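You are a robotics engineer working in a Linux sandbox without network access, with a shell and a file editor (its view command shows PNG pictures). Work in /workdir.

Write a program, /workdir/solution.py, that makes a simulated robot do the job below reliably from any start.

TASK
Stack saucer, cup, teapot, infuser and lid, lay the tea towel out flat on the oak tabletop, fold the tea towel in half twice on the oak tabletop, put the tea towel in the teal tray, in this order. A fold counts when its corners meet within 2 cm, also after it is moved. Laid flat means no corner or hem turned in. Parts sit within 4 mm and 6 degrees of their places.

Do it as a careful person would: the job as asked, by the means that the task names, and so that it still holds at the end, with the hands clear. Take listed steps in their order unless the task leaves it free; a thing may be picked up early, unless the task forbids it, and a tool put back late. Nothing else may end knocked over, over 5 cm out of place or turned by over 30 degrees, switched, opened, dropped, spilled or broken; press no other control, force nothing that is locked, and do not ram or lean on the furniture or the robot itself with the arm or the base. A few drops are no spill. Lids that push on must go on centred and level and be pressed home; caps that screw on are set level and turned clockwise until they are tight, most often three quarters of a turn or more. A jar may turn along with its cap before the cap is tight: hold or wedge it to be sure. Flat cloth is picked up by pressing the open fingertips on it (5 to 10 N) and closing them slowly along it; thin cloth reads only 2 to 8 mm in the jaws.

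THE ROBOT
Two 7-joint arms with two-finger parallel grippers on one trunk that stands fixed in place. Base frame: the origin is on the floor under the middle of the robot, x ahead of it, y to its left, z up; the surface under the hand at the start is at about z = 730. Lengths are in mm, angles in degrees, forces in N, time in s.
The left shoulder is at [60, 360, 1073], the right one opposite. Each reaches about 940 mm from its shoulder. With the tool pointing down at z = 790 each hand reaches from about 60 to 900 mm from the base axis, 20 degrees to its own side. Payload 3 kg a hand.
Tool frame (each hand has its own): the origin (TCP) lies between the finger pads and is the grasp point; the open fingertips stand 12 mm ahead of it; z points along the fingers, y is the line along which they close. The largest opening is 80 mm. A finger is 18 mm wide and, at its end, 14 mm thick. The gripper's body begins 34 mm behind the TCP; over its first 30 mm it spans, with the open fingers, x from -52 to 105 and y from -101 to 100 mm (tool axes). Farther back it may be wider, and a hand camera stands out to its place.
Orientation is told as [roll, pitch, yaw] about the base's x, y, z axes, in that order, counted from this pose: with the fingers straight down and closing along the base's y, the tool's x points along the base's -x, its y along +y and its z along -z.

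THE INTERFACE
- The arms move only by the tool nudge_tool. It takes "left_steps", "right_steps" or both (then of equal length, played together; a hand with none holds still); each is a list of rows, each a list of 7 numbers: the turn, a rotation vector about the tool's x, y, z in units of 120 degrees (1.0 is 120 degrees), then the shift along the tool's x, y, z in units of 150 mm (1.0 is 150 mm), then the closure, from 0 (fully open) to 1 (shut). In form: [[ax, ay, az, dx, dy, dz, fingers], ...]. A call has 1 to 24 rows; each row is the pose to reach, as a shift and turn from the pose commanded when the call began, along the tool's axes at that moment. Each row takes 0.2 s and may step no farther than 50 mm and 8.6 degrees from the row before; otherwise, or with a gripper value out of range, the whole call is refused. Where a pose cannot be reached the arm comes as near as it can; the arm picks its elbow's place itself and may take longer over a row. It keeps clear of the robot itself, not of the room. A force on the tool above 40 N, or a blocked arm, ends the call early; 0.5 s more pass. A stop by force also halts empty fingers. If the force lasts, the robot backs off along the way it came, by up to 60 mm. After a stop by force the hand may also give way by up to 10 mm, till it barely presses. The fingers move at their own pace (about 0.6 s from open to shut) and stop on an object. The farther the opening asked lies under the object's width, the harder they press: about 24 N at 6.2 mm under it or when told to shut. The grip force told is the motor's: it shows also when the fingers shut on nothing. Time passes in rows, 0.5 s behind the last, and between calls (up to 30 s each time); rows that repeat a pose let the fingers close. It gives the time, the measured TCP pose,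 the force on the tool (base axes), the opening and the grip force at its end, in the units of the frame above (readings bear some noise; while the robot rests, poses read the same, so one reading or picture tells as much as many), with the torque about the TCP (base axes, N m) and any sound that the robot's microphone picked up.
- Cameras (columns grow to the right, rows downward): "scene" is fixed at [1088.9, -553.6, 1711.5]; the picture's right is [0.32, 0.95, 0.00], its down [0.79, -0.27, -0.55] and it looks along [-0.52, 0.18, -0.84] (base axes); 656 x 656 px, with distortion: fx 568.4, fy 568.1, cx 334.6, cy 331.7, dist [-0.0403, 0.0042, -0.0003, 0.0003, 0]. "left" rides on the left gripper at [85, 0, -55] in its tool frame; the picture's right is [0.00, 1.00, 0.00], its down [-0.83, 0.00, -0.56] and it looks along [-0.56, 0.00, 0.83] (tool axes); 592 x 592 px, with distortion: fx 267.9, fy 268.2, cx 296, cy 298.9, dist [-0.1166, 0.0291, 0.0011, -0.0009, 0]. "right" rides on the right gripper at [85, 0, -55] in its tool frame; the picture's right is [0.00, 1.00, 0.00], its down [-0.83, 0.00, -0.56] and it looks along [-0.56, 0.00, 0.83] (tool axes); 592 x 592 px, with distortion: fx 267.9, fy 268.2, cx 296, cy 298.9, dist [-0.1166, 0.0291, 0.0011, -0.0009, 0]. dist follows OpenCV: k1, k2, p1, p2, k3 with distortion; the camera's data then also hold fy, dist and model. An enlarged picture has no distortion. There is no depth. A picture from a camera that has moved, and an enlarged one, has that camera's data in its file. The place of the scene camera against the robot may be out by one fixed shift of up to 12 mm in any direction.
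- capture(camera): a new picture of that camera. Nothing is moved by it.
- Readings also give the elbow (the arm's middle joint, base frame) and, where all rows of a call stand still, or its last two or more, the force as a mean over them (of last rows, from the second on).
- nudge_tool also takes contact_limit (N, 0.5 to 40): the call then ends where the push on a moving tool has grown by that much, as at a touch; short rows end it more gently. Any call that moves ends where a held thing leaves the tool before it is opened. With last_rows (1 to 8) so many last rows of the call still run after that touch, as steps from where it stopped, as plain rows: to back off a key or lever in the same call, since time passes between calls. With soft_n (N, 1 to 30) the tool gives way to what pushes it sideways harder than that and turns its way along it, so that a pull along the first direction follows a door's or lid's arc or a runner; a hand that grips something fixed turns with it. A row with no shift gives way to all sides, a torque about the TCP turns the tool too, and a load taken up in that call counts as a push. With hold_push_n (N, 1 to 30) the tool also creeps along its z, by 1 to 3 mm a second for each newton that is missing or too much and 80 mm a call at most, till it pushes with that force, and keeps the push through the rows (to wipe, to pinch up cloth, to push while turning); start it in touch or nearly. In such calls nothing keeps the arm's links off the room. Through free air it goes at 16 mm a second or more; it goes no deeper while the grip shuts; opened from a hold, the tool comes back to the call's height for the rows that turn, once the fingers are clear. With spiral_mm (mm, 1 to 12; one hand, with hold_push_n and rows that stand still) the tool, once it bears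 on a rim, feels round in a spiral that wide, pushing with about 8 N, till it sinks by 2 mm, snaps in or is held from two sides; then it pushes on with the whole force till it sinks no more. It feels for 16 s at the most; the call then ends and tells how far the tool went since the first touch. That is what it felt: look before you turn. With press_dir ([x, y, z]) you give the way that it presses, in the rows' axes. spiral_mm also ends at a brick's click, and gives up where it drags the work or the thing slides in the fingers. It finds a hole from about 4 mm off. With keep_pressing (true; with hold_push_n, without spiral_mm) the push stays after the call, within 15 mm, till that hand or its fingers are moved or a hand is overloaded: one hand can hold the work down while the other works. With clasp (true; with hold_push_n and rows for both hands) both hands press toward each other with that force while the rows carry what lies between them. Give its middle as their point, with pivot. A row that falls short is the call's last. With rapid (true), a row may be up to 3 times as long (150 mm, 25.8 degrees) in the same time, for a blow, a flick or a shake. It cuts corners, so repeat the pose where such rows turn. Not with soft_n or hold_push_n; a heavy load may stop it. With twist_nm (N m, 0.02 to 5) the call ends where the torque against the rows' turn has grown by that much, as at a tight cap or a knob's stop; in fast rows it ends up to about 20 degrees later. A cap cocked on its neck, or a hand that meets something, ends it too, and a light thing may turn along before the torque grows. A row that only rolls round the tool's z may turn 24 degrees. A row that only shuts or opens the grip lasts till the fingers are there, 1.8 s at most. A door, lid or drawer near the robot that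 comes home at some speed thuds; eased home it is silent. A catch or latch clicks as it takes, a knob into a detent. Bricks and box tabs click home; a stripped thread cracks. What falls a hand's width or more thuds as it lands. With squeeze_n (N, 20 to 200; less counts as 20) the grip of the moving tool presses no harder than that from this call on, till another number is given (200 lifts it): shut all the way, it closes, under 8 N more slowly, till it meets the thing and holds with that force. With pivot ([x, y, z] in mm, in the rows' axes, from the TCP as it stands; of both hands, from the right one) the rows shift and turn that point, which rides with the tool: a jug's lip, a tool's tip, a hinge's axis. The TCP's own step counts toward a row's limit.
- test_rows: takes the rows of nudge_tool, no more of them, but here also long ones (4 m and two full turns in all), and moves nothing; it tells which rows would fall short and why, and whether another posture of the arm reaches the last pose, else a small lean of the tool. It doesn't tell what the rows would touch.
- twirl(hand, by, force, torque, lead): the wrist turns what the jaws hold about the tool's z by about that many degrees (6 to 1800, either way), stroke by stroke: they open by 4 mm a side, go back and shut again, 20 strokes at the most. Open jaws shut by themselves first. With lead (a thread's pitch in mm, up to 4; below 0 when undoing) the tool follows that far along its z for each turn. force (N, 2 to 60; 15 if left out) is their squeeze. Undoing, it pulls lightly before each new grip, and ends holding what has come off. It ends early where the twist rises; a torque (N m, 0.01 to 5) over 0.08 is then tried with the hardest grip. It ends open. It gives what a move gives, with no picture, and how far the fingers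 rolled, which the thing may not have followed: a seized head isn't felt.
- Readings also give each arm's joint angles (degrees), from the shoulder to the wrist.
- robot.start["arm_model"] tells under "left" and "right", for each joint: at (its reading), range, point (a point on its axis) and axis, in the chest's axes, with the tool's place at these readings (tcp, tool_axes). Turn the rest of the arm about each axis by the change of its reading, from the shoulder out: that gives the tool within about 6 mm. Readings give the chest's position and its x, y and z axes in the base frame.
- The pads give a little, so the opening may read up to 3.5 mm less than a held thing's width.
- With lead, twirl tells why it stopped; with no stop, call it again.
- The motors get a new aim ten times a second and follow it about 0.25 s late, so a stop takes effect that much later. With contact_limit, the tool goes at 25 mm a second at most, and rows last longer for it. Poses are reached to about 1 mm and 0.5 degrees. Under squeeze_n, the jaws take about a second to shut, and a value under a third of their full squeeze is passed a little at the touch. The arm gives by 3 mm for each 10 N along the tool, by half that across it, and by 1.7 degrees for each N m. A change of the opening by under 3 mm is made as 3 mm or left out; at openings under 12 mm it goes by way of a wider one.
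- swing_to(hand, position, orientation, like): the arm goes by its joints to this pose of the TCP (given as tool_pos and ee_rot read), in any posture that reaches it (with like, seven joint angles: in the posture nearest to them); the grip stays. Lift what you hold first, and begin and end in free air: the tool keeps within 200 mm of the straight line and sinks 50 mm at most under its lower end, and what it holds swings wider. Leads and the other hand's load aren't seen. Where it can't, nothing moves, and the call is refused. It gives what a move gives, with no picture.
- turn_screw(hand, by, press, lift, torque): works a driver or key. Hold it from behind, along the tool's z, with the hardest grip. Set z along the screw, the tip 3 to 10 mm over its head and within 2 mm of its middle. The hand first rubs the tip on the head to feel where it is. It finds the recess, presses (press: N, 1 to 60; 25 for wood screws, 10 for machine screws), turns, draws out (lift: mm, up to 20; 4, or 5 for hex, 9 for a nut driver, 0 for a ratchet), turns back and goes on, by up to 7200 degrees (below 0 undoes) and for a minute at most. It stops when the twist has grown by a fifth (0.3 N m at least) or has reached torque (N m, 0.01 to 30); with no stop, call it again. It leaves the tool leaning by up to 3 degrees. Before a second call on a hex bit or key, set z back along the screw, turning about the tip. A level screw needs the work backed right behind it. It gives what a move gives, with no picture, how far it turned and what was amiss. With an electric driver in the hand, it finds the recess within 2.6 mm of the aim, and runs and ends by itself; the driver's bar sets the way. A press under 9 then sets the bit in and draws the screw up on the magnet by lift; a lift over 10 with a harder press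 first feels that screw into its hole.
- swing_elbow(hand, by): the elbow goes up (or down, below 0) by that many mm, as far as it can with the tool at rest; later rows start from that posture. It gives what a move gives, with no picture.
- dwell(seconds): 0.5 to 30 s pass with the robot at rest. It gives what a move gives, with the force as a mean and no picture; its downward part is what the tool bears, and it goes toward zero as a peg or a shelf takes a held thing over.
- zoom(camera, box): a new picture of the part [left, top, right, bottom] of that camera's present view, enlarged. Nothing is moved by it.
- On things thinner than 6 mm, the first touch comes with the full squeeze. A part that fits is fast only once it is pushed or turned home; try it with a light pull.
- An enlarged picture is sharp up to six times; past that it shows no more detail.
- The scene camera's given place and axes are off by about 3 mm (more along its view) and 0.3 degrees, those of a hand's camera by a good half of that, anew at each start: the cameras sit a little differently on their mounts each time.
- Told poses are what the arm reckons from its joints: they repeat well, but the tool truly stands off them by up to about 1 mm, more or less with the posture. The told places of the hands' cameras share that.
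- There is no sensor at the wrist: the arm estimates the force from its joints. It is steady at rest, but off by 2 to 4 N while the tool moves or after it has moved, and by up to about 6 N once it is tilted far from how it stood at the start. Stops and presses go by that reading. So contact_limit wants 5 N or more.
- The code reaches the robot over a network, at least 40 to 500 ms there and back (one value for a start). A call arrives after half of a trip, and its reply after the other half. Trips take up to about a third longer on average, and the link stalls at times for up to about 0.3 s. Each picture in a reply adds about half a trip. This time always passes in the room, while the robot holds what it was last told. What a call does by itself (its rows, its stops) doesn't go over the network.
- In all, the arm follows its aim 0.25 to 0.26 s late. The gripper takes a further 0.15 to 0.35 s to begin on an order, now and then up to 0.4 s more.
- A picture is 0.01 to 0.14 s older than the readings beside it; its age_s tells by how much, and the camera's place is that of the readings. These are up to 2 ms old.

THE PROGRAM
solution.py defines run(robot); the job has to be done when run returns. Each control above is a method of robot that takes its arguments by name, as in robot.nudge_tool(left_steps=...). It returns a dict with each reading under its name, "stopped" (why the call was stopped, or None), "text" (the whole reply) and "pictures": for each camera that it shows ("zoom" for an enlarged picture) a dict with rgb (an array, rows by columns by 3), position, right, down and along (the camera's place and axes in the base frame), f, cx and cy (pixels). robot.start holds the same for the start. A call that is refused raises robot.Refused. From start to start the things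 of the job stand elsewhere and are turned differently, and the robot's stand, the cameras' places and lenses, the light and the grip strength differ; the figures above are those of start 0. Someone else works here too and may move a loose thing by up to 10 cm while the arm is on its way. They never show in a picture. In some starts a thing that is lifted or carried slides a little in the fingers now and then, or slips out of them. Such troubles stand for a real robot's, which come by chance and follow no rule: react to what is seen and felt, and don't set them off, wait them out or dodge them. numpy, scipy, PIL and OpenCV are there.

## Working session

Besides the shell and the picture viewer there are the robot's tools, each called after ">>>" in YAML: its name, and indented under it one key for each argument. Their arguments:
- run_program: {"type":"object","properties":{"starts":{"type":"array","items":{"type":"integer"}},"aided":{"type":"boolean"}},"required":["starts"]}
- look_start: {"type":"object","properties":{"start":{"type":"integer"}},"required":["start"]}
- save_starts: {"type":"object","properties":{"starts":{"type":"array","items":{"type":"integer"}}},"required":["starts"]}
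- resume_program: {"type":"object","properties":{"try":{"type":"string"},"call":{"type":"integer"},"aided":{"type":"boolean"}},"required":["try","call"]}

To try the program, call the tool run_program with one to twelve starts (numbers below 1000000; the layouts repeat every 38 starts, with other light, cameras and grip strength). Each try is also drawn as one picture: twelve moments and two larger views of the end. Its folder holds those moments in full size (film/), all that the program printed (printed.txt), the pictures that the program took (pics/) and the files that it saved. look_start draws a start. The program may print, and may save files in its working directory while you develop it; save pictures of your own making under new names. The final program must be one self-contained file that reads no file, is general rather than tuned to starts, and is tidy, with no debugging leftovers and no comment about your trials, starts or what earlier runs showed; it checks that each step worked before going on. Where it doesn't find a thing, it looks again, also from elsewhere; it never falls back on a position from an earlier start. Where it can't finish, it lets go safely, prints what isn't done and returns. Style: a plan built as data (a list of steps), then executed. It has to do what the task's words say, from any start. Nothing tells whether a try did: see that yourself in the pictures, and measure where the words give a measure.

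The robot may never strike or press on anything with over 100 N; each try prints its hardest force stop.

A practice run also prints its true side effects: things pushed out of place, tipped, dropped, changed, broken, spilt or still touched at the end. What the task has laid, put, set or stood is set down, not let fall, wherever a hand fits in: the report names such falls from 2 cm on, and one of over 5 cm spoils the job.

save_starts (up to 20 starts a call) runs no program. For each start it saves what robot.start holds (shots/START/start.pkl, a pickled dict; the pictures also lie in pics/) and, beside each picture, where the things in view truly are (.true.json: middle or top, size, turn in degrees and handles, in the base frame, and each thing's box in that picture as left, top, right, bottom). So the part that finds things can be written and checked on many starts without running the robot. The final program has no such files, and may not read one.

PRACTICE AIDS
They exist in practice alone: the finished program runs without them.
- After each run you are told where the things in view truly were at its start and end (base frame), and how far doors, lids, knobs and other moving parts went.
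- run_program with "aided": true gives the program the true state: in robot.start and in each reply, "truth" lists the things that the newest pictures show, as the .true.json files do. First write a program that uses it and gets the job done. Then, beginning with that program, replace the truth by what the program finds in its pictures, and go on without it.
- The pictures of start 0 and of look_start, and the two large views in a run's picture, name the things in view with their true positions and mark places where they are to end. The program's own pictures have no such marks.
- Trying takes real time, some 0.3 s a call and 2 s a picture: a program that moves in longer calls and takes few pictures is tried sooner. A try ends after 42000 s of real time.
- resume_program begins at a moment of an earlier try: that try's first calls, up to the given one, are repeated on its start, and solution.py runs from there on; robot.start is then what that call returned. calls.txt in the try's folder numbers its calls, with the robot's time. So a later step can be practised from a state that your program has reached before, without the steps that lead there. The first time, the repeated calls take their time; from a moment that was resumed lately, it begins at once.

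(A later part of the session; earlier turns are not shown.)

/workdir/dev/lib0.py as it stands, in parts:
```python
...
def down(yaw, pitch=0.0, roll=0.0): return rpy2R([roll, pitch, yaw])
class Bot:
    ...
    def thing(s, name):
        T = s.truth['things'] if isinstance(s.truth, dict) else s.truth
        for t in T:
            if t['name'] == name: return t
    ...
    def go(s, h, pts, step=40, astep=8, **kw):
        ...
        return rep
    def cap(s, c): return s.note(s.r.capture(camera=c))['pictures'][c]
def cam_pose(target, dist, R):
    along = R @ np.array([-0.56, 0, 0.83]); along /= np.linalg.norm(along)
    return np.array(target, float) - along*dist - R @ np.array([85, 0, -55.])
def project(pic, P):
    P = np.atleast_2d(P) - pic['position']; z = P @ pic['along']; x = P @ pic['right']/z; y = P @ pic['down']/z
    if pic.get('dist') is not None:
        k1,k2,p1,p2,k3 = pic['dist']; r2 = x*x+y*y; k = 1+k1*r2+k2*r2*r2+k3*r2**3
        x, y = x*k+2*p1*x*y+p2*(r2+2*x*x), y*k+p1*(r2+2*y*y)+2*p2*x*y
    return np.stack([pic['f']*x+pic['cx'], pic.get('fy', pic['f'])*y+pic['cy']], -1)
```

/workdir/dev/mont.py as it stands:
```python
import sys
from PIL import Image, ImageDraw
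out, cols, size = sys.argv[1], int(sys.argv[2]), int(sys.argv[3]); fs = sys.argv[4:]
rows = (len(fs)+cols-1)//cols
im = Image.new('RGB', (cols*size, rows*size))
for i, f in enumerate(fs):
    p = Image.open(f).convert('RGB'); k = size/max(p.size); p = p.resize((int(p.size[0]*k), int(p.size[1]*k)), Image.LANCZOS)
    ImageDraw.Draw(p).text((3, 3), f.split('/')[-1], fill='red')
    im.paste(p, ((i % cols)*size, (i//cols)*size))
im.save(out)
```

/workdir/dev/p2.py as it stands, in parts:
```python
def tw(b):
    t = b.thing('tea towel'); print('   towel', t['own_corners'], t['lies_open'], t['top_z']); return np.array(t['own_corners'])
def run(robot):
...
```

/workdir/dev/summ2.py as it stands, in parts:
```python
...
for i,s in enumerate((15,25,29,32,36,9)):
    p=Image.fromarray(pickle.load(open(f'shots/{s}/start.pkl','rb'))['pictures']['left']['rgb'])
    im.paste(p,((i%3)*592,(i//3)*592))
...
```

>>> run_program:
  starts: [3]
  aided: true

```text
start 3: the program ran to its end; ended at 20 s after 12 calls; force stops 0; side effects: ts towel is still touched; picture: runs/004_start3/film.png
truly, at the start (base frame, mm): blue-rimmed saucer middle [435.0, 180.0, 741.0], turned -90.0 degrees; wide teacup middle [570.0, 180.0, 759.0], turned 90.0 degrees; little teapot middle [658.0, 257.0, 770.0], turned -90.0 degrees; tea infuser middle [505.0, 303.0, 758.0], turned -90.0 degrees; teapot lid middle [418.0, 303.0, 748.0], turned -90.0 degrees; tea towel middle [617.0, -49.0, 748.0], its own corners [[552.0, -31.0, 731.0], [529.0, -118.0, 742.0], [539.0, -50.0, 770.0], [708.0, 47.0, 731.0]], 29% lying open; oak tabletop top [611.0, -50.0, 730.0], turned -90.0 degrees; basket top [537.0, -345.0, 734.0], turned -93.0 degrees; teal tray middle [537.0, -345.0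, 747.0], turned -93.0 degrees; wooden tea tray middle [540.0, 228.0, 737.0], turned -90.0 degrees
truly, at the end (base frame, mm): blue-rimmed saucer middle [435.0, 180.0, 741.0], turned -90.0 degrees; wide teacup middle [570.0, 180.0, 759.0], turned 90.0 degrees; little teapot middle [658.0, 257.0, 770.0], turned -90.0 degrees; tea infuser middle [505.0, 303.0, 758.0], turned -90.0 degrees; teapot lid middle [418.0, 303.0, 748.0], turned -90.0 degrees; tea towel middle [556.0, -62.0, 1035.0], its own corners [[591.0, -74.0, 887.0], [557.0, -42.0, 820.0], [509.0, -6.0, 1023.0], [561.0, -49.0, 1207.0]], 13% lying open; oak tabletop top [611.0, -50.0, 730.0], turned -90.0 degrees; basket top [537.0, -345.0, 734.0], turned -93.0 degrees; wooden tea tray middle [540.0, 228.0, 737.0], turned -90.0 degrees
truly, parts that move: coffee mill drawer slides from 0 (shut) to 70 (open) mm: -0 at the start, -0 to -0 on the way, -0 at the end
   towel [[552.0, -31.0, 731.0], [529.0, -118.0, 742.0], [539.0, -50.0, 770.0], [708.0, 47.0, 731.0]] 0.29 785.0
yaw -43.468392207988984
left rows 5 aim [ 450.  380. 1050.] got [450.4, 379.8, 1049.5] [-0.2, 0.0, 0.1] F [0.5, 1.5, 1.2] w 79.9 0.1 t 1.7 real 3.9 
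right rows 11 aim [692.9  31.  756. ] got [692.8, 31.0, 756.4] [0.2, 0.0, -43.2] F [0.2, 0.2, 0.0] w 40.0 0.1 t 4.6 real 6.1 
right rows 6 aim [692.9  31.  735. ] got [692.7, 31.4, 744.8] [0.1, 0.0, -43.7] F [1.2, -0.9, 1.2] w 40.0 0.1 t 6.7 real 9.5 stopped in row 6 (right hand): the force on the tool changed by as much as was asked; the commanded pose now lies on the row's line, as far along as the tool got
right rows 15 aim [692.7  31.4 744.8] got [693.9, 31.6, 744.8] [0.1, -0.2, -43.6] F [-0.3, 0.1, 7.3] w 4.0 22.9 t 11.6 real 36.8 
time_s: 11.6
left_tool_pos: [449.7, 379.9, 1050.0]
left_ee_rot: [-0.1, 0.1, 0.1]
left_wrist_force: [0.6, 1.2, 0.5]
left_mean force: [0.59, 1.24, 0.49]
left_wrist_torque: [-0.1, 0.18, -0.03]
left_width: 79.9
left_finger_force: 0.0
left_joint angles: [0.8, -26.3, -3.6, 148.6, -1.8, 57.7, -1.3]
left_elbow: [-5.9, 365.9, 1393.0]
right_tool_pos: [693.9, 31.6, 744.8]
right_ee_rot: [0.1, -0.2, -43.6]
right_wrist_force: [-0.3, 0.1, 7.3]
right_mean force: [0.26, -0.37, 6.75]
right_wrist_torque: [-0.1, 0.17, 0.03]
right_width: 4.0
right_finger_force: 22.9
right_joint angles: [30.8, 61.8, 1.4, 70.6, -1.9, 47.4, 76.3]
right_elbow: [331.9, -195.9, 1150.0]
right joints allow a turn about the tool's z of: [50.0, -310.0]
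chest position: [-0.3, 0.1, 1072.9]
chest axes: [[1.0, 0.0, 0.0002], [0.0, 1.0, 0.0], [-0.0002, 0.0, 1.0]]
   towel [[552.0, -31.0, 731.0], [529.0, -118.0, 742.0], [540.0, -49.0, 746.0], [709.0, 36.0, 731.0]] 0.29 786.0
right rows 3 aim [692.9  31.  800. ] got [691.9, 30.4, 794.4] [-0.3, 0.2, -43.6] F [-0.2, 0.2, -1.0] w 3.2 23.2 t 13.1 real 16.7 
   towel [[552.0, -31.0, 731.0], [529.0, -118.0, 742.0], [536.0, -38.0, 740.0], [704.0, 31.0, 772.0]] 0.28 795.0
right rows 16 aim [ 550.  -50. 1230.] got [549.8, -50.5, 1230.5] [0.0, 0.1, -43.6] F [0.7, 0.6, -0.8] w 3.2 22.9 t 17.3 real 55.5 
   towel [[590.0, -77.0, 887.0], [562.0, -41.0, 820.0], [507.0, -7.0, 1023.0], [561.0, -49.0, 1207.0]] 0.12 1231.0
```

```bash
cd /workdir; ls runs/004_start3/pics runs/004_start3/film; python3 dev/mont.py view/a.png 3 592 $(ls runs/004_start3/pics/*.png | grep -v 000_) $(ls runs/004_start3/film/* | tail -1)
```

```text
runs/004_start3/film:
00_0s.png
01_0s.png
02_7s.png
03_7s.png
04_12s.png
05_12s.png
06_17s.png
07_17s.png
08_19s.png
09_19s.png
10_20s.png
11_20s.png

runs/004_start3/pics:
000_left.json
000_left.png
000_right.json
000_right.png
000_scene.json
000_scene.png
003_right.json
003_right.png
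007_right.json
007_right.png
010_right.json
010_right.png
014_scene.json
014_scene.png
015_right.json
015_right.png
```

View /workdir/view/a.png

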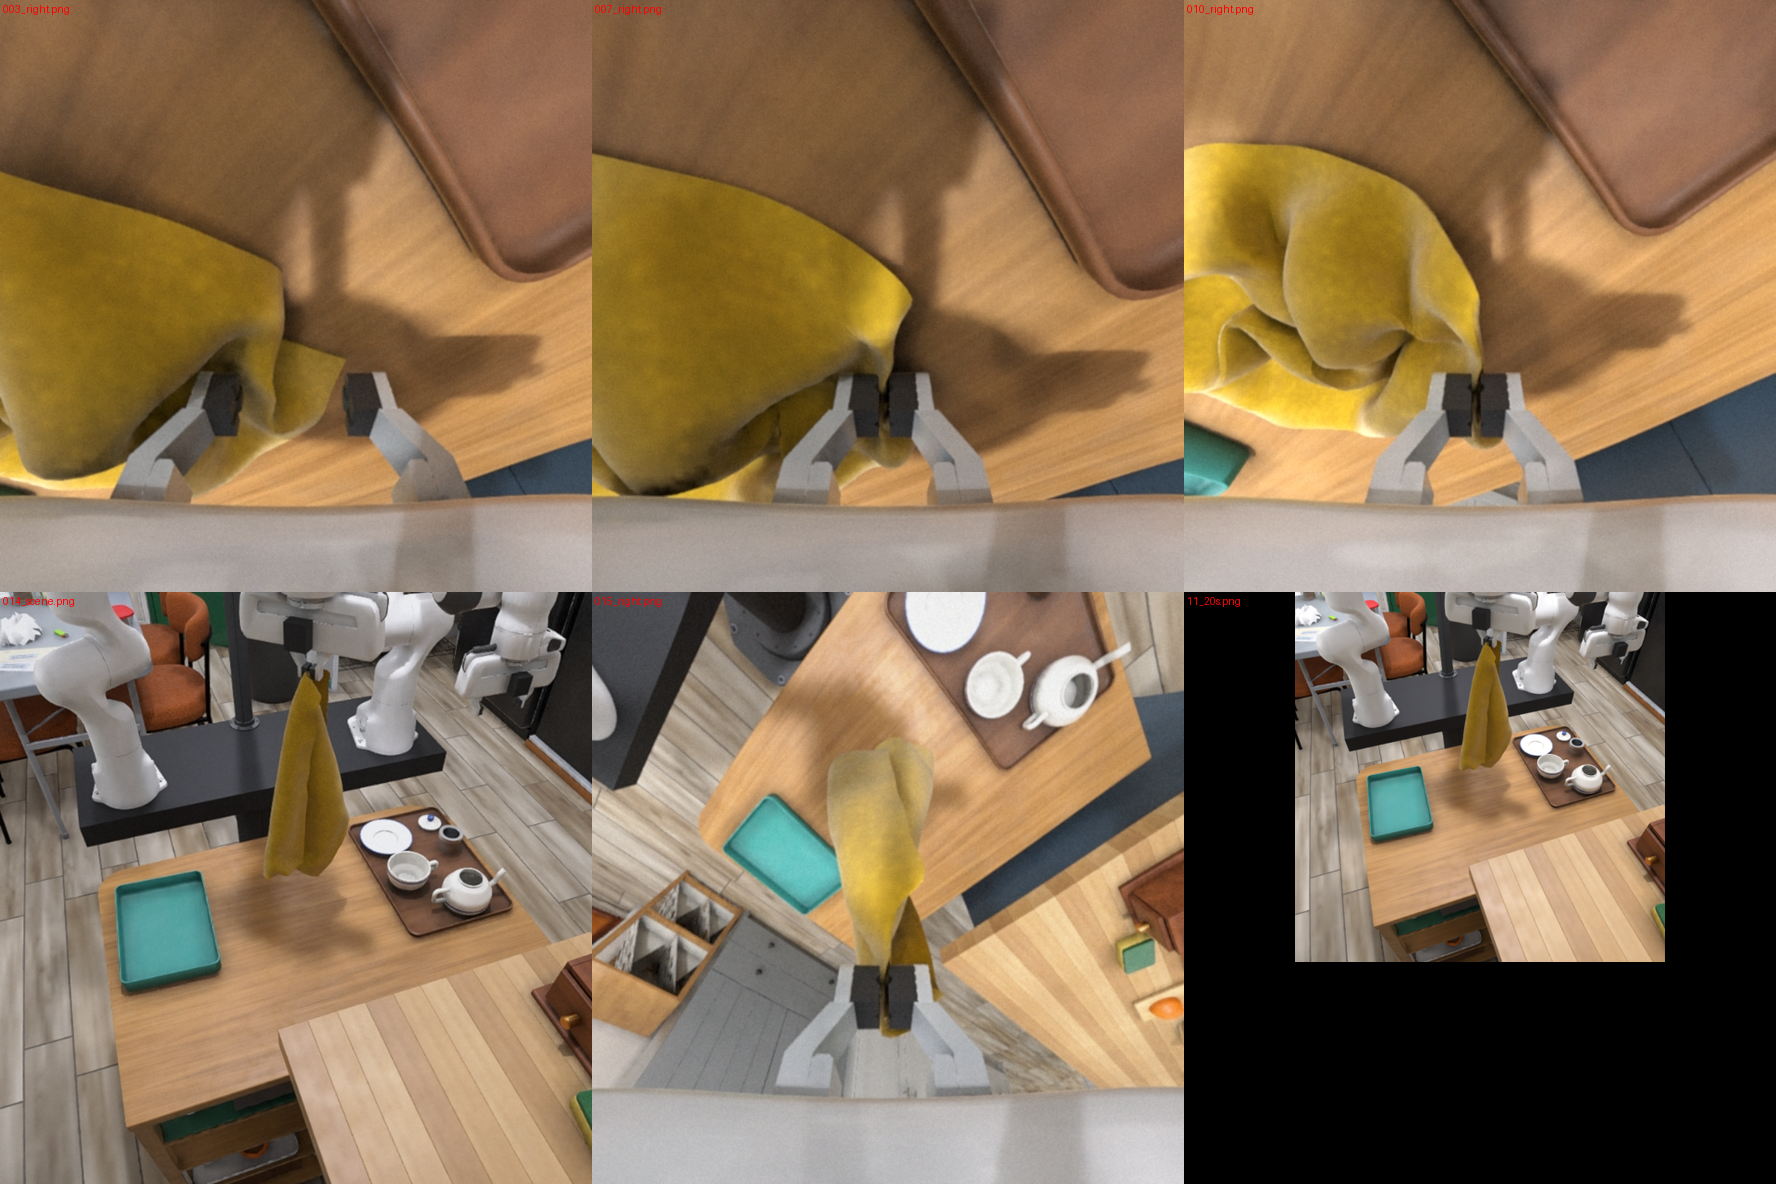

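```bash
cd /workdir; cat > dev/tv.py <<'E'
import json,pickle,numpy as np,sys,cv2
sys.path.insert(0,'dev')
from lib0 import *
ims=[]
for s in map(int,sys.argv[1:]):
    d=pickle.load(open(f'shots/{s}/start.pkl','rb'))
    T={t['name']:t for t in json.load(open(f'shots/{s}/pics/000_scene.true.json'))['things']}
    t=T['tea towel']; c=np.array(t['centre'])
    for cam in ['scene']:
        pic=d['pictures'][cam]; u,v=project(pic,c)[0]; r=80;k=2.5
        M=np.array([[k,0,-k*(u-r)],[0,k,-k*(v-r)]])
        im=cv2.warpAffine(pic['rgb'],M,(400,400),flags=cv2.INTER_CUBIC)
        for i,q in enumerate(project(pic,np.array(t['own_corners']))):
            q=M@np.r_[q,1]; cv2.circle(im,(int(q[0]),int(q[1])),4,(255,0,0),1); cv2.putText(im,str(i),(int(q[0])+5,int(q[1])),0,0.5,(255,0,0))
        cv2.putText(im,str(s),(5,20),0,0.7,(255,255,255),2)
        ims.append(im)
while len(ims)%4: ims.append(ims[0]*0)
cv2.imwrite('view/a.png',np.vstack([np.hstack(ims[i:i+4]) for i in range(0,len(ims),4)])[...,::-1])
E
python3 dev/tv.py 0 1 4 6 7 11 16 19 21 25 27 35
```

```text
(no output)
```

View /workdir/view/a.png

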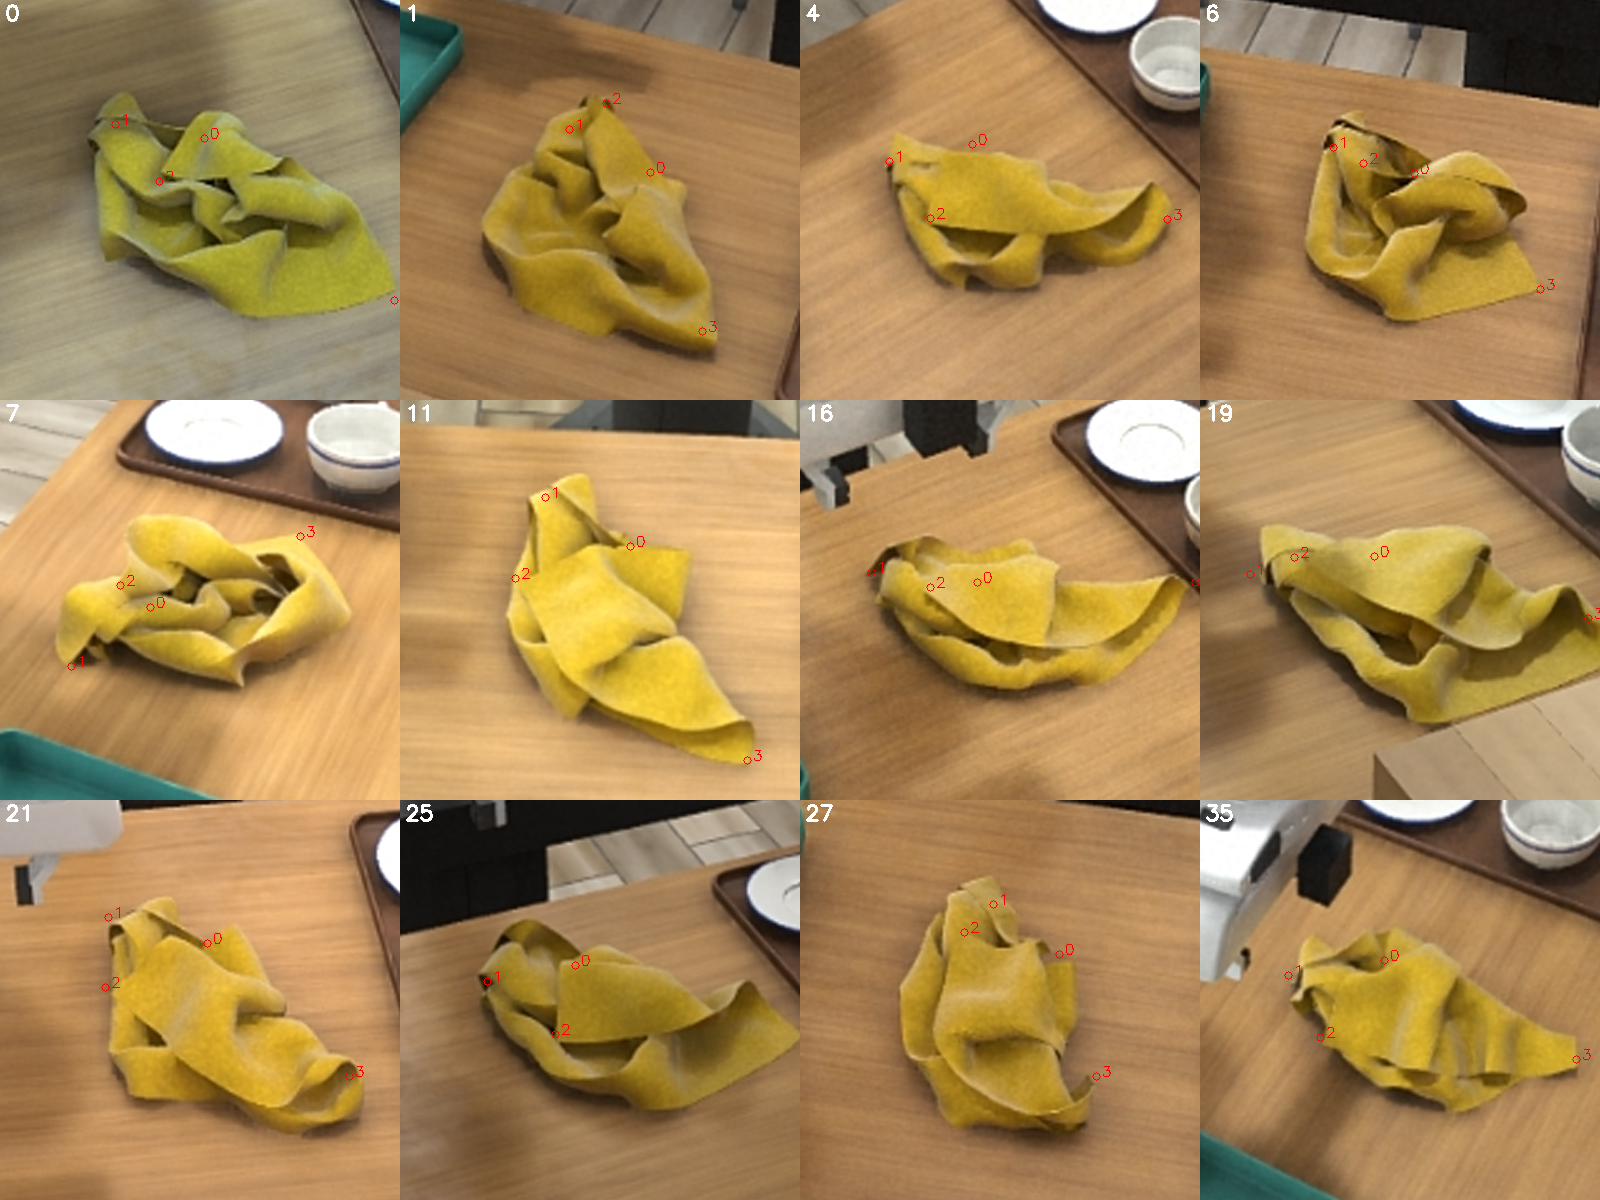

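```bash
cd /workdir; cat >> dev/lib0.py <<'E'
def tw(b):
    t = b.thing('tea towel'); C = np.array(t['own_corners'])
    print('   towel', t['own_corners'], t['lies_open'], t['top_z'], 'sides', [int(np.linalg.norm(C[i]-C[(i+1) % 4])) for i in range(4)]); return C
def look_R(along, right_hint):
    a = np.array(along, float); a /= np.linalg.norm(a); r = np.array(right_hint, float); r -= a*(r@a); r /= np.linalg.norm(r); d = np.cross(a, r)
    al = np.array([-0.56, 0, 0.83]); al /= np.linalg.norm(al); rt = np.array([0, 1., 0]); dn = np.cross(al, rt)
    return np.stack([r, d, a], 1) @ np.stack([rt, dn, al], 1).T
E
cat > dev/p3.py <<'E'
def run(robot):
    b = Bot(robot); print('wall', time.time() % 10000)
    C = tw(b); c = C[3]; m = np.array(b.thing('tea towel')['centre']); T = np.array(b.thing('oak tabletop')['top'])
    d = (m-c)[:2]; d /= np.linalg.norm(d)
    across = abs(c[0]-597) < 60 and m[1] > -200 and m[0] > 512
    yaw = np.degrees(np.arctan2(d[1], d[0]))-(0 if across else 90)
    yaw = (yaw+90) % 180-90
    print('yaw', yaw, across)
    R = down(yaw)
    g = c+np.r_[d*20, 0]
    ys = T[1]-26
    RL = look_R([0.1, -1, -0.5], [1, 0, 0])
    b.go('left', [([450, max(ys+330, 0), 1120], RL)])
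    b.go('right', [([g[0], g[1], 850], R, 0.65), ([g[0], g[1], 748], R, 0.65)])
    rep = b.go('right', [(None, None, 0.65, 2), (None, None, 1.0, 6)], hold_push_n=7)
    b.go('right', [([g[0], g[1], 800], R), ([560, ys, 1000], R), ([500, ys, 1230], down(0))], step=45)
    b.cap('left'); b.cap('right'); tw(b)
    b.go('right', [([500, ys, 1230], down(90))])
    b.cap('left'); b.cap('right');tw(b)
    b.go('right', [([720, ys, 1130], down(45)), ([560, ys, 920], down(0)), ([T[0]-250, ys, 750], down(0))], step=45)
    b.go('right', [(None, None, 0.6), ([T[0]-250, ys, 850], None, 0.6)])
    R = down(0, 25)
    b.go('right', [(cam_pose([T[0]-60, ys, 730], 380, R), R, 0)])
    b.cap('right'); tw(b)
    print('wall', time.time() % 10000)
E
cat dev/lib0.py dev/p3.py > solution.py
```

```text
(no output)
```

>>> run_program:
  starts: [0,6,25]
  aided: true

```text
start 0: the program ran to its end; ended at 32 s after 13 calls; force stops 0; side effects: none; picture: runs/005_start0/film.png
truly, at the start (base frame, mm): blue-rimmed saucer middle [385.0, -170.0, 741.0], turned -90.0 degrees; wide teacup middle [520.0, -170.0, 759.0], turned 90.0 degrees; little teapot middle [608.0, -93.0, 770.0], turned -90.0 degrees; tea infuser middle [455.0, -47.0, 758.0], turned -90.0 degrees; teapot lid middle [368.0, -47.0, 748.0], turned -90.0 degrees; tea towel middle [549.0, -422.0, 750.0], its own corners [[488.0, -400.0, 737.0], [448.0, -464.0, 731.0], [528.0, -448.0, 758.0], [670.0, -305.0, 731.0]], 26% lying open; oak tabletop top [561.0, -400.0, 730.0], turned -90.0 degrees; basket top [493.0, -701.0, 734.0], turned -92.0 degrees; wooden tea tray middle [490.0, -122.0, 737.0], turned -90.0 degrees; pepper mill middle [950.0, 110.0, 960.0], turned 0.0 degrees; coffee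 mill middle [990.0, -130.0, 982.0], turned 0.0 degrees; coffee mill drawer middle [990.0, -157.0, 944.0], slid to -0.0 (shut 0.0, open 70.0); teal tray middle [493.0, -701.0, 747.0], turned -92.0 degrees; coffee mill crank middle [1048.0, -130.0, 1088.0], turned to -0.0 degrees (shut 0.0, open 360.0)
truly, at the end (base frame, mm): blue-rimmed saucer middle [385.0, -170.0, 741.0], turned -90.0 degrees; wide teacup middle [520.0, -170.0, 759.0], turned 90.0 degrees; little teapot middle [608.0, -93.0, 770.0], turned -90.0 degrees; tea infuser middle [455.0, -47.0, 758.0], turned -90.0 degrees; teapot lid middle [368.0, -47.0, 748.0], turned -90.0 degrees; tea towel middle [488.0, -410.0, 739.0], its own corners [[665.0, -478.0, 731.0], [543.0, -332.0, 737.0], [345.0, -501.0, 731.0], [313.0, -415.0, 760.0]], 41% lying open; oak tabletop top [561.0, -400.0, 730.0], turned -90.0 degrees; basket top [493.0, -701.0, 734.0], turned -92.0 degrees; teal tray middle [493.0, -701.0, 747.0], turned -92.0 degrees; wooden tea tray middle [490.0, -122.0, 737.0], turned -90.0 degrees
truly, parts that move: coffee mill drawer slides from 0 (shut) to 70 (open) mm: -0 at the start, -0 to -0 on the way, -0 at the end; coffee mill crank turns from 0 (shut) to 360 (open) degrees: -0 at the start, -0 to -0 on the way, -0 at the end
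wall 317.29825711250305
   towel [[488.0, -400.0, 737.0], [448.0, -464.0, 731.0], [528.0, -448.0, 758.0], [670.0, -305.0, 731.0]] 0.26 796.0 sides [75, 85, 203, 205]
yaw -45.9628636256362 False
left rows 12 aim [ 450.    0. 1120.] got [449.4, -0.5, 1120.0] [2.8, -29.4, -86.9] F [-0.1, 0.3, 1.9] w 80.0 0.0 t 3.1 real 8.5 
right rows 13 aim [ 655.6 -318.9  748. ] got [656.2, -318.9, 748.0] [0.1, 0.1, -46.0] F [-0.7, 0.7, -0.2] w 27.9 0.0 t 6.6 real 14.5 
right rows 8 aim [ 656.2 -318.9  748. ] got [656.4, -318.8, 743.8] [0.2, -0.2, -46.0] F [-1.2, -0.3, 6.9] w 2.9 3.3 t 14.0 real 60.7 
right rows 14 aim [ 500. -426. 1230.] got [500.6, -426.3, 1226.3] [-0.1, 0.3, -0.1] F [0.6, 0.4, -0.5] w 2.7 3.1 t 17.5 real 21.2 
   towel [[596.0, -528.0, 879.0], [546.0, -391.0, 772.0], [509.0, -467.0, 994.0], [502.0, -422.0, 1204.0]] 0.16 1222.0 sides [180, 237, 214, 354]
right rows 12 aim [ 500. -426. 1230.] got [500.7, -426.1, 1230.6] [-0.1, 0.0, 90.0] F [-1.6, -0.9, -1.8] w 2.7 2.7 t 21.5 real 20.0 
   towel [[606.0, -436.0, 875.0], [453.0, -394.0, 774.0], [543.0, -416.0, 997.0], [496.0, -426.0, 1207.0]] 0.15 1226.0 sides [188, 241, 215, 349]
right rows 19 aim [ 311. -426.  750.] got [310.3, -425.9, 750.5] [0.2, 0.0, 0.1] F [-1.3, 1.2, 0.5] w 2.9 3.2 t 26.9 real 25.2 
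right rows 4 aim [ 311. -426.  850.] got [311.5, -425.6, 849.4] [-0.1, -0.1, 0.2] F [0.0, 0.0, -0.6] w 31.9 0.0 t 30.1 real 15.8 
right rows 7 aim [ 495.3 -426.  1019.5] got [338.0, -425.5, 873.2] [-0.1, 3.6, 0.3] F [-0.1, -0.7, 0.3] w 46.0 0.0 t 31.7 real 2.6 
   towel [[665.0, -478.0, 731.0], [543.0, -332.0, 737.0], [345.0, -501.0, 731.0], [313.0, -415.0, 760.0]] 0.41 763.0 sides [190, 260, 96, 358]
wall 501.5493700504303

start 6: the program ran to its end; ended at 30 s after 13 calls; force stops 0; side effects: none; picture: runs/005_start6/film.png
truly, at the start (base frame, mm): blue-rimmed saucer middle [434.0, 172.0, 741.0], turned -89.0 degrees; wide teacup middle [569.0, 175.0, 759.0], turned 91.0 degrees; little teapot middle [655.0, 253.0, 770.0], turned -89.0 degrees; tea infuser middle [501.0, 297.0, 758.0], turned -89.0 degrees; teapot lid middle [414.0, 295.0, 748.0], turned -89.0 degrees; tea towel middle [521.0, -57.0, 752.0], its own corners [[472.0, -55.0, 740.0], [448.0, -132.0, 733.0], [526.0, -87.0, 789.0], [573.0, 68.0, 731.0]], 25% lying open; oak tabletop top [611.0, -50.0, 730.0], turned -90.0 degrees; basket top [524.0, -345.0, 734.0], turned -85.0 degrees; wooden tea tray middle [538.0, 223.0, 737.0], turned -89.0 degrees; teal tray middle [524.0, -345.0, 747.0], turned -85.0 degrees; pepper mill middle [1000.0, 460.0, 960.0], turned 0.0 degrees
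truly, at the end (base frame, mm): blue-rimmed saucer middle [434.0, 172.0, 741.0], turned -89.0 degrees; wide teacup middle [569.0, 175.0, 759.0], turned 91.0 degrees; little teapot middle [655.0, 253.0, 770.0], turned -89.0 degrees; tea infuser middle [501.0, 297.0, 758.0], turned -89.0 degrees; teapot lid middle [414.0, 295.0, 748.0], turned -89.0 degrees; tea towel middle [521.0, -56.0, 752.0], its own corners [[472.0, -55.0, 740.0], [448.0, -132.0, 733.0], [527.0, -85.0, 789.0], [566.0, 75.0, 731.0]], 25% lying open; oak tabletop top [611.0, -50.0, 730.0], turned -90.0 degrees; basket top [524.0, -345.0, 734.0], turned -85.0 degrees; teal tray middle [524.0, -345.0, 747.0], turned -85.0 degrees; wooden tea tray middle [538.0, 223.0, 737.0], turned -89.0 degrees
wall 316.7270495891571
   towel [[472.0, -55.0, 740.0], [448.0, -132.0, 733.0], [526.0, -87.0, 789.0], [573.0, 68.0, 731.0]] 0.25 794.0 sides [80, 106, 172, 159]
yaw 67.41268946863426 True
left rows 12 aim [ 450.  254. 1120.] got [449.9, 253.8, 1119.6] [3.0, -29.6, -86.9] F [-1.1, 1.6, 0.0] w 80.0 0.1 t 3.0 real 8.1 
right rows 12 aim [565.3  49.5 748. ] got [565.6, 49.8, 747.6] [0.1, 0.1, 67.6] F [0.8, -0.4, -0.8] w 28.0 0.2 t 6.2 real 11.5 
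right rows 8 aim [565.6  49.8 747.6] got [566.3, 50.3, 743.6] [0.1, -0.1, 67.6] F [0.3, 0.1, 7.5] w 1.7 1.5 t 13.8 real 51.0 
right rows 17 aim [ 500.  -76. 1230.] got [497.5, -75.1, 1226.6] [-0.3, -0.2, -0.4] F [0.0, -0.1, 0.8] w 0.0 33.6 t 17.8 real 9.8 
   towel [[472.0, -55.0, 740.0], [448.0, -132.0, 733.0], [527.0, -85.0, 789.0], [566.0, 75.0, 731.0]] 0.25 793.0 sides [80, 107, 174, 160]
right rows 12 aim [ 500.  -76. 1230.] got [500.4, -75.8, 1229.9] [0.0, 0.1, 90.3] F [1.5, -1.0, -0.8] w 0.0 33.7 t 21.1 real 4.4 
   towel [[472.0, -55.0, 740.0], [448.0, -132.0, 733.0], [527.0, -85.0, 789.0], [566.0, 75.0, 731.0]] 0.25 793.0 sides [80, 107, 174, 160]
right rows 18 aim [361. -76. 750.] got [359.8, -74.2, 750.8] [0.3, 0.1, -0.1] F [-0.8, -0.9, 0.0] w 0.0 33.9 t 25.8 real 6.6 
right rows 4 aim [361. -76. 850.] got [360.7, -75.5, 849.9] [0.4, 0.1, -0.1] F [0.0, 0.4, -1.3] w 32.0 0.1 t 27.8 real 2.8 
right rows 7 aim [ 545.3  -76.  1019.5] got [546.2, -76.4, 1019.1] [-0.1, 25.1, -0.1] F [-0.9, -0.2, -0.3] w 80.0 0.0 t 30.0 real 3.8 
   towel [[472.0, -55.0, 740.0], [448.0, -132.0, 733.0], [527.0, -85.0, 789.0], [566.0, 75.0, 731.0]] 0.25 793.0 sides [80, 107, 174, 160]
wall 423.3661115169525

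start 25: the program ran to its end; ended at 24 s after 13 calls; force stops 0; side effects: none; picture: runs/005_start25/film.png
truly, at the start (base frame, mm): blue-rimmed saucer middle [429.0, 179.0, 741.0], turned -90.0 degrees; wide teacup middle [564.0, 180.0, 759.0], turned 90.0 degrees; little teapot middle [752.0, 277.0, 769.0], turned 78.0 degrees; tea infuser middle [498.0, 302.0, 758.0], turned -90.0 degrees; teapot lid middle [411.0, 302.0, 748.0], turned -90.0 degrees; tea towel middle [505.0, -49.0, 750.0], its own corners [[432.0, -41.0, 731.0], [430.0, -113.0, 735.0], [532.0, -95.0, 751.0], [575.0, 89.0, 731.0]], 25% lying open; oak tabletop top [611.0, -50.0, 730.0], turned -90.0 degrees; basket top [498.0, -354.0, 734.0], turned -91.0 degrees; wooden tea tray middle [533.0, 227.0, 737.0], turned -90.0 degrees; teal tray middle [498.0, -354.0, 747.0], turned -91.0 degrees; lock cover middle [830.0, -228.0, 623.0], turned -90.0 degrees
truly, at the end (base frame, mm): blue-rimmed saucer middle [429.0, 179.0, 741.0], turned -90.0 degrees; wide teacup middle [563.0, 181.0, 759.0], turned 91.0 degrees; little teapot middle [752.0, 277.0, 769.0], turned 78.0 degrees; tea infuser middle [498.0, 302.0, 758.0], turned -90.0 degrees; teapot lid middle [411.0, 302.0, 748.0], turned -90.0 degrees; tea towel middle [503.0, -50.0, 749.0], its own corners [[429.0, -43.0, 731.0], [430.0, -115.0, 733.0], [530.0, -93.0, 752.0], [576.0, 90.0, 731.0]], 26% lying open; oak tabletop top [611.0, -50.0, 730.0], turned -90.0 degrees; basket top [498.0, -354.0, 734.0], turned -91.0 degrees; wooden tea tray middle [533.0, 228.0, 737.0], turned -90.0 degrees; teal tray middle [498.0, -354.0, 747.0], turned -91.0 degrees
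wall 316.56470942497253
   towel [[432.0, -41.0, 731.0], [430.0, -113.0, 735.0], [532.0, -95.0, 751.0], [575.0, 89.0, 731.0]] 0.25 794.0 sides [72, 104, 190, 193]
yaw -26.896236965493387 False
left rows 12 aim [ 450.  254. 1120.] got [449.9, 253.9, 1120.2] [2.7, -29.5, -86.8] F [1.8, 0.0, -0.2] w 79.9 0.1 t 3.0 real 8.2 
right rows 12 aim [566.   71.2 748. ] got [565.7, 71.5, 749.0] [0.4, 0.2, -26.7] F [-0.1, -2.4, 2.6] w 28.1 0.1 t 6.0 real 13.6 
right rows 8 aim [565.7  71.5 749. ] got [566.9, 70.5, 747.7] [1.0, 0.2, -27.2] F [-1.0, -3.0, 6.0] w 0.0 23.0 t 8.7 real 30.6 
right rows 14 aim [ 500.  -76. 1230.] got [502.0, -67.5, 1229.2] [-0.9, 0.0, 0.5] F [0.2, 0.4, -1.3] w 0.0 23.1 t 12.1 real 9.4 
   towel [[432.0, -41.0, 731.0], [430.0, -113.0, 735.0], [532.0, -94.0, 751.0], [576.0, 90.0, 731.0]] 0.25 794.0 sides [72, 104, 190, 194]
right rows 12 aim [ 500.  -76. 1230.] got [499.6, -76.2, 1230.2] [0.5, 0.0, 89.8] F [-0.6, 0.0, -1.2] w 0.0 23.7 t 15.3 real 5.1 
   towel [[432.0, -41.0, 731.0], [430.0, -113.0, 735.0], [532.0, -94.0, 751.0], [576.0, 90.0, 731.0]] 0.25 794.0 sides [72, 104, 190, 194]
right rows 18 aim [361. -76. 750.] got [363.2, -76.4, 749.4] [-0.2, -0.2, 0.0] F [-0.5, -0.7, -1.1] w 0.0 23.2 t 19.8 real 8.9 
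right rows 4 aim [361. -76. 850.] got [361.3, -76.8, 849.7] [-0.2, -0.1, 0.0] F [-0.2, -0.7, -2.2] w 32.0 0.0 t 21.5 real 4.3 
right rows 7 aim [ 545.3  -76.  1019.5] got [544.8, -76.1, 1019.9] [0.1, 25.1, 0.2] F [-1.3, 0.1, -0.5] w 79.9 0.1 t 23.6 real 3.3 
   towel [[429.0, -43.0, 731.0], [430.0, -115.0, 733.0], [530.0, -93.0, 752.0], [576.0, 90.0, 731.0]] 0.26 785.0 sides [72, 104, 189, 198]
wall 410.1529824733734
```

```bash
cd /workdir; cat runs/005_start0/calls.txt | tr '\n' ';'; python3 dev/mont.py view/a.png 3 560 $(ls runs/005_start0/pics/*.png | grep -v 000_) runs/005_start0/film/11*
```

```text
1 3.1 s nudge_tool;2 6.6 s nudge_tool;3 14.0 s nudge_tool;4 17.5 s nudge_tool;5 17.8 s capture;6 18.1 s capture;7 21.5 s nudge_tool;8 21.8 s capture;9 22.2 s capture;10 26.9 s nudge_tool;11 30.1 s nudge_tool;12 31.7 s nudge_tool;13 32.0 s capture;
```

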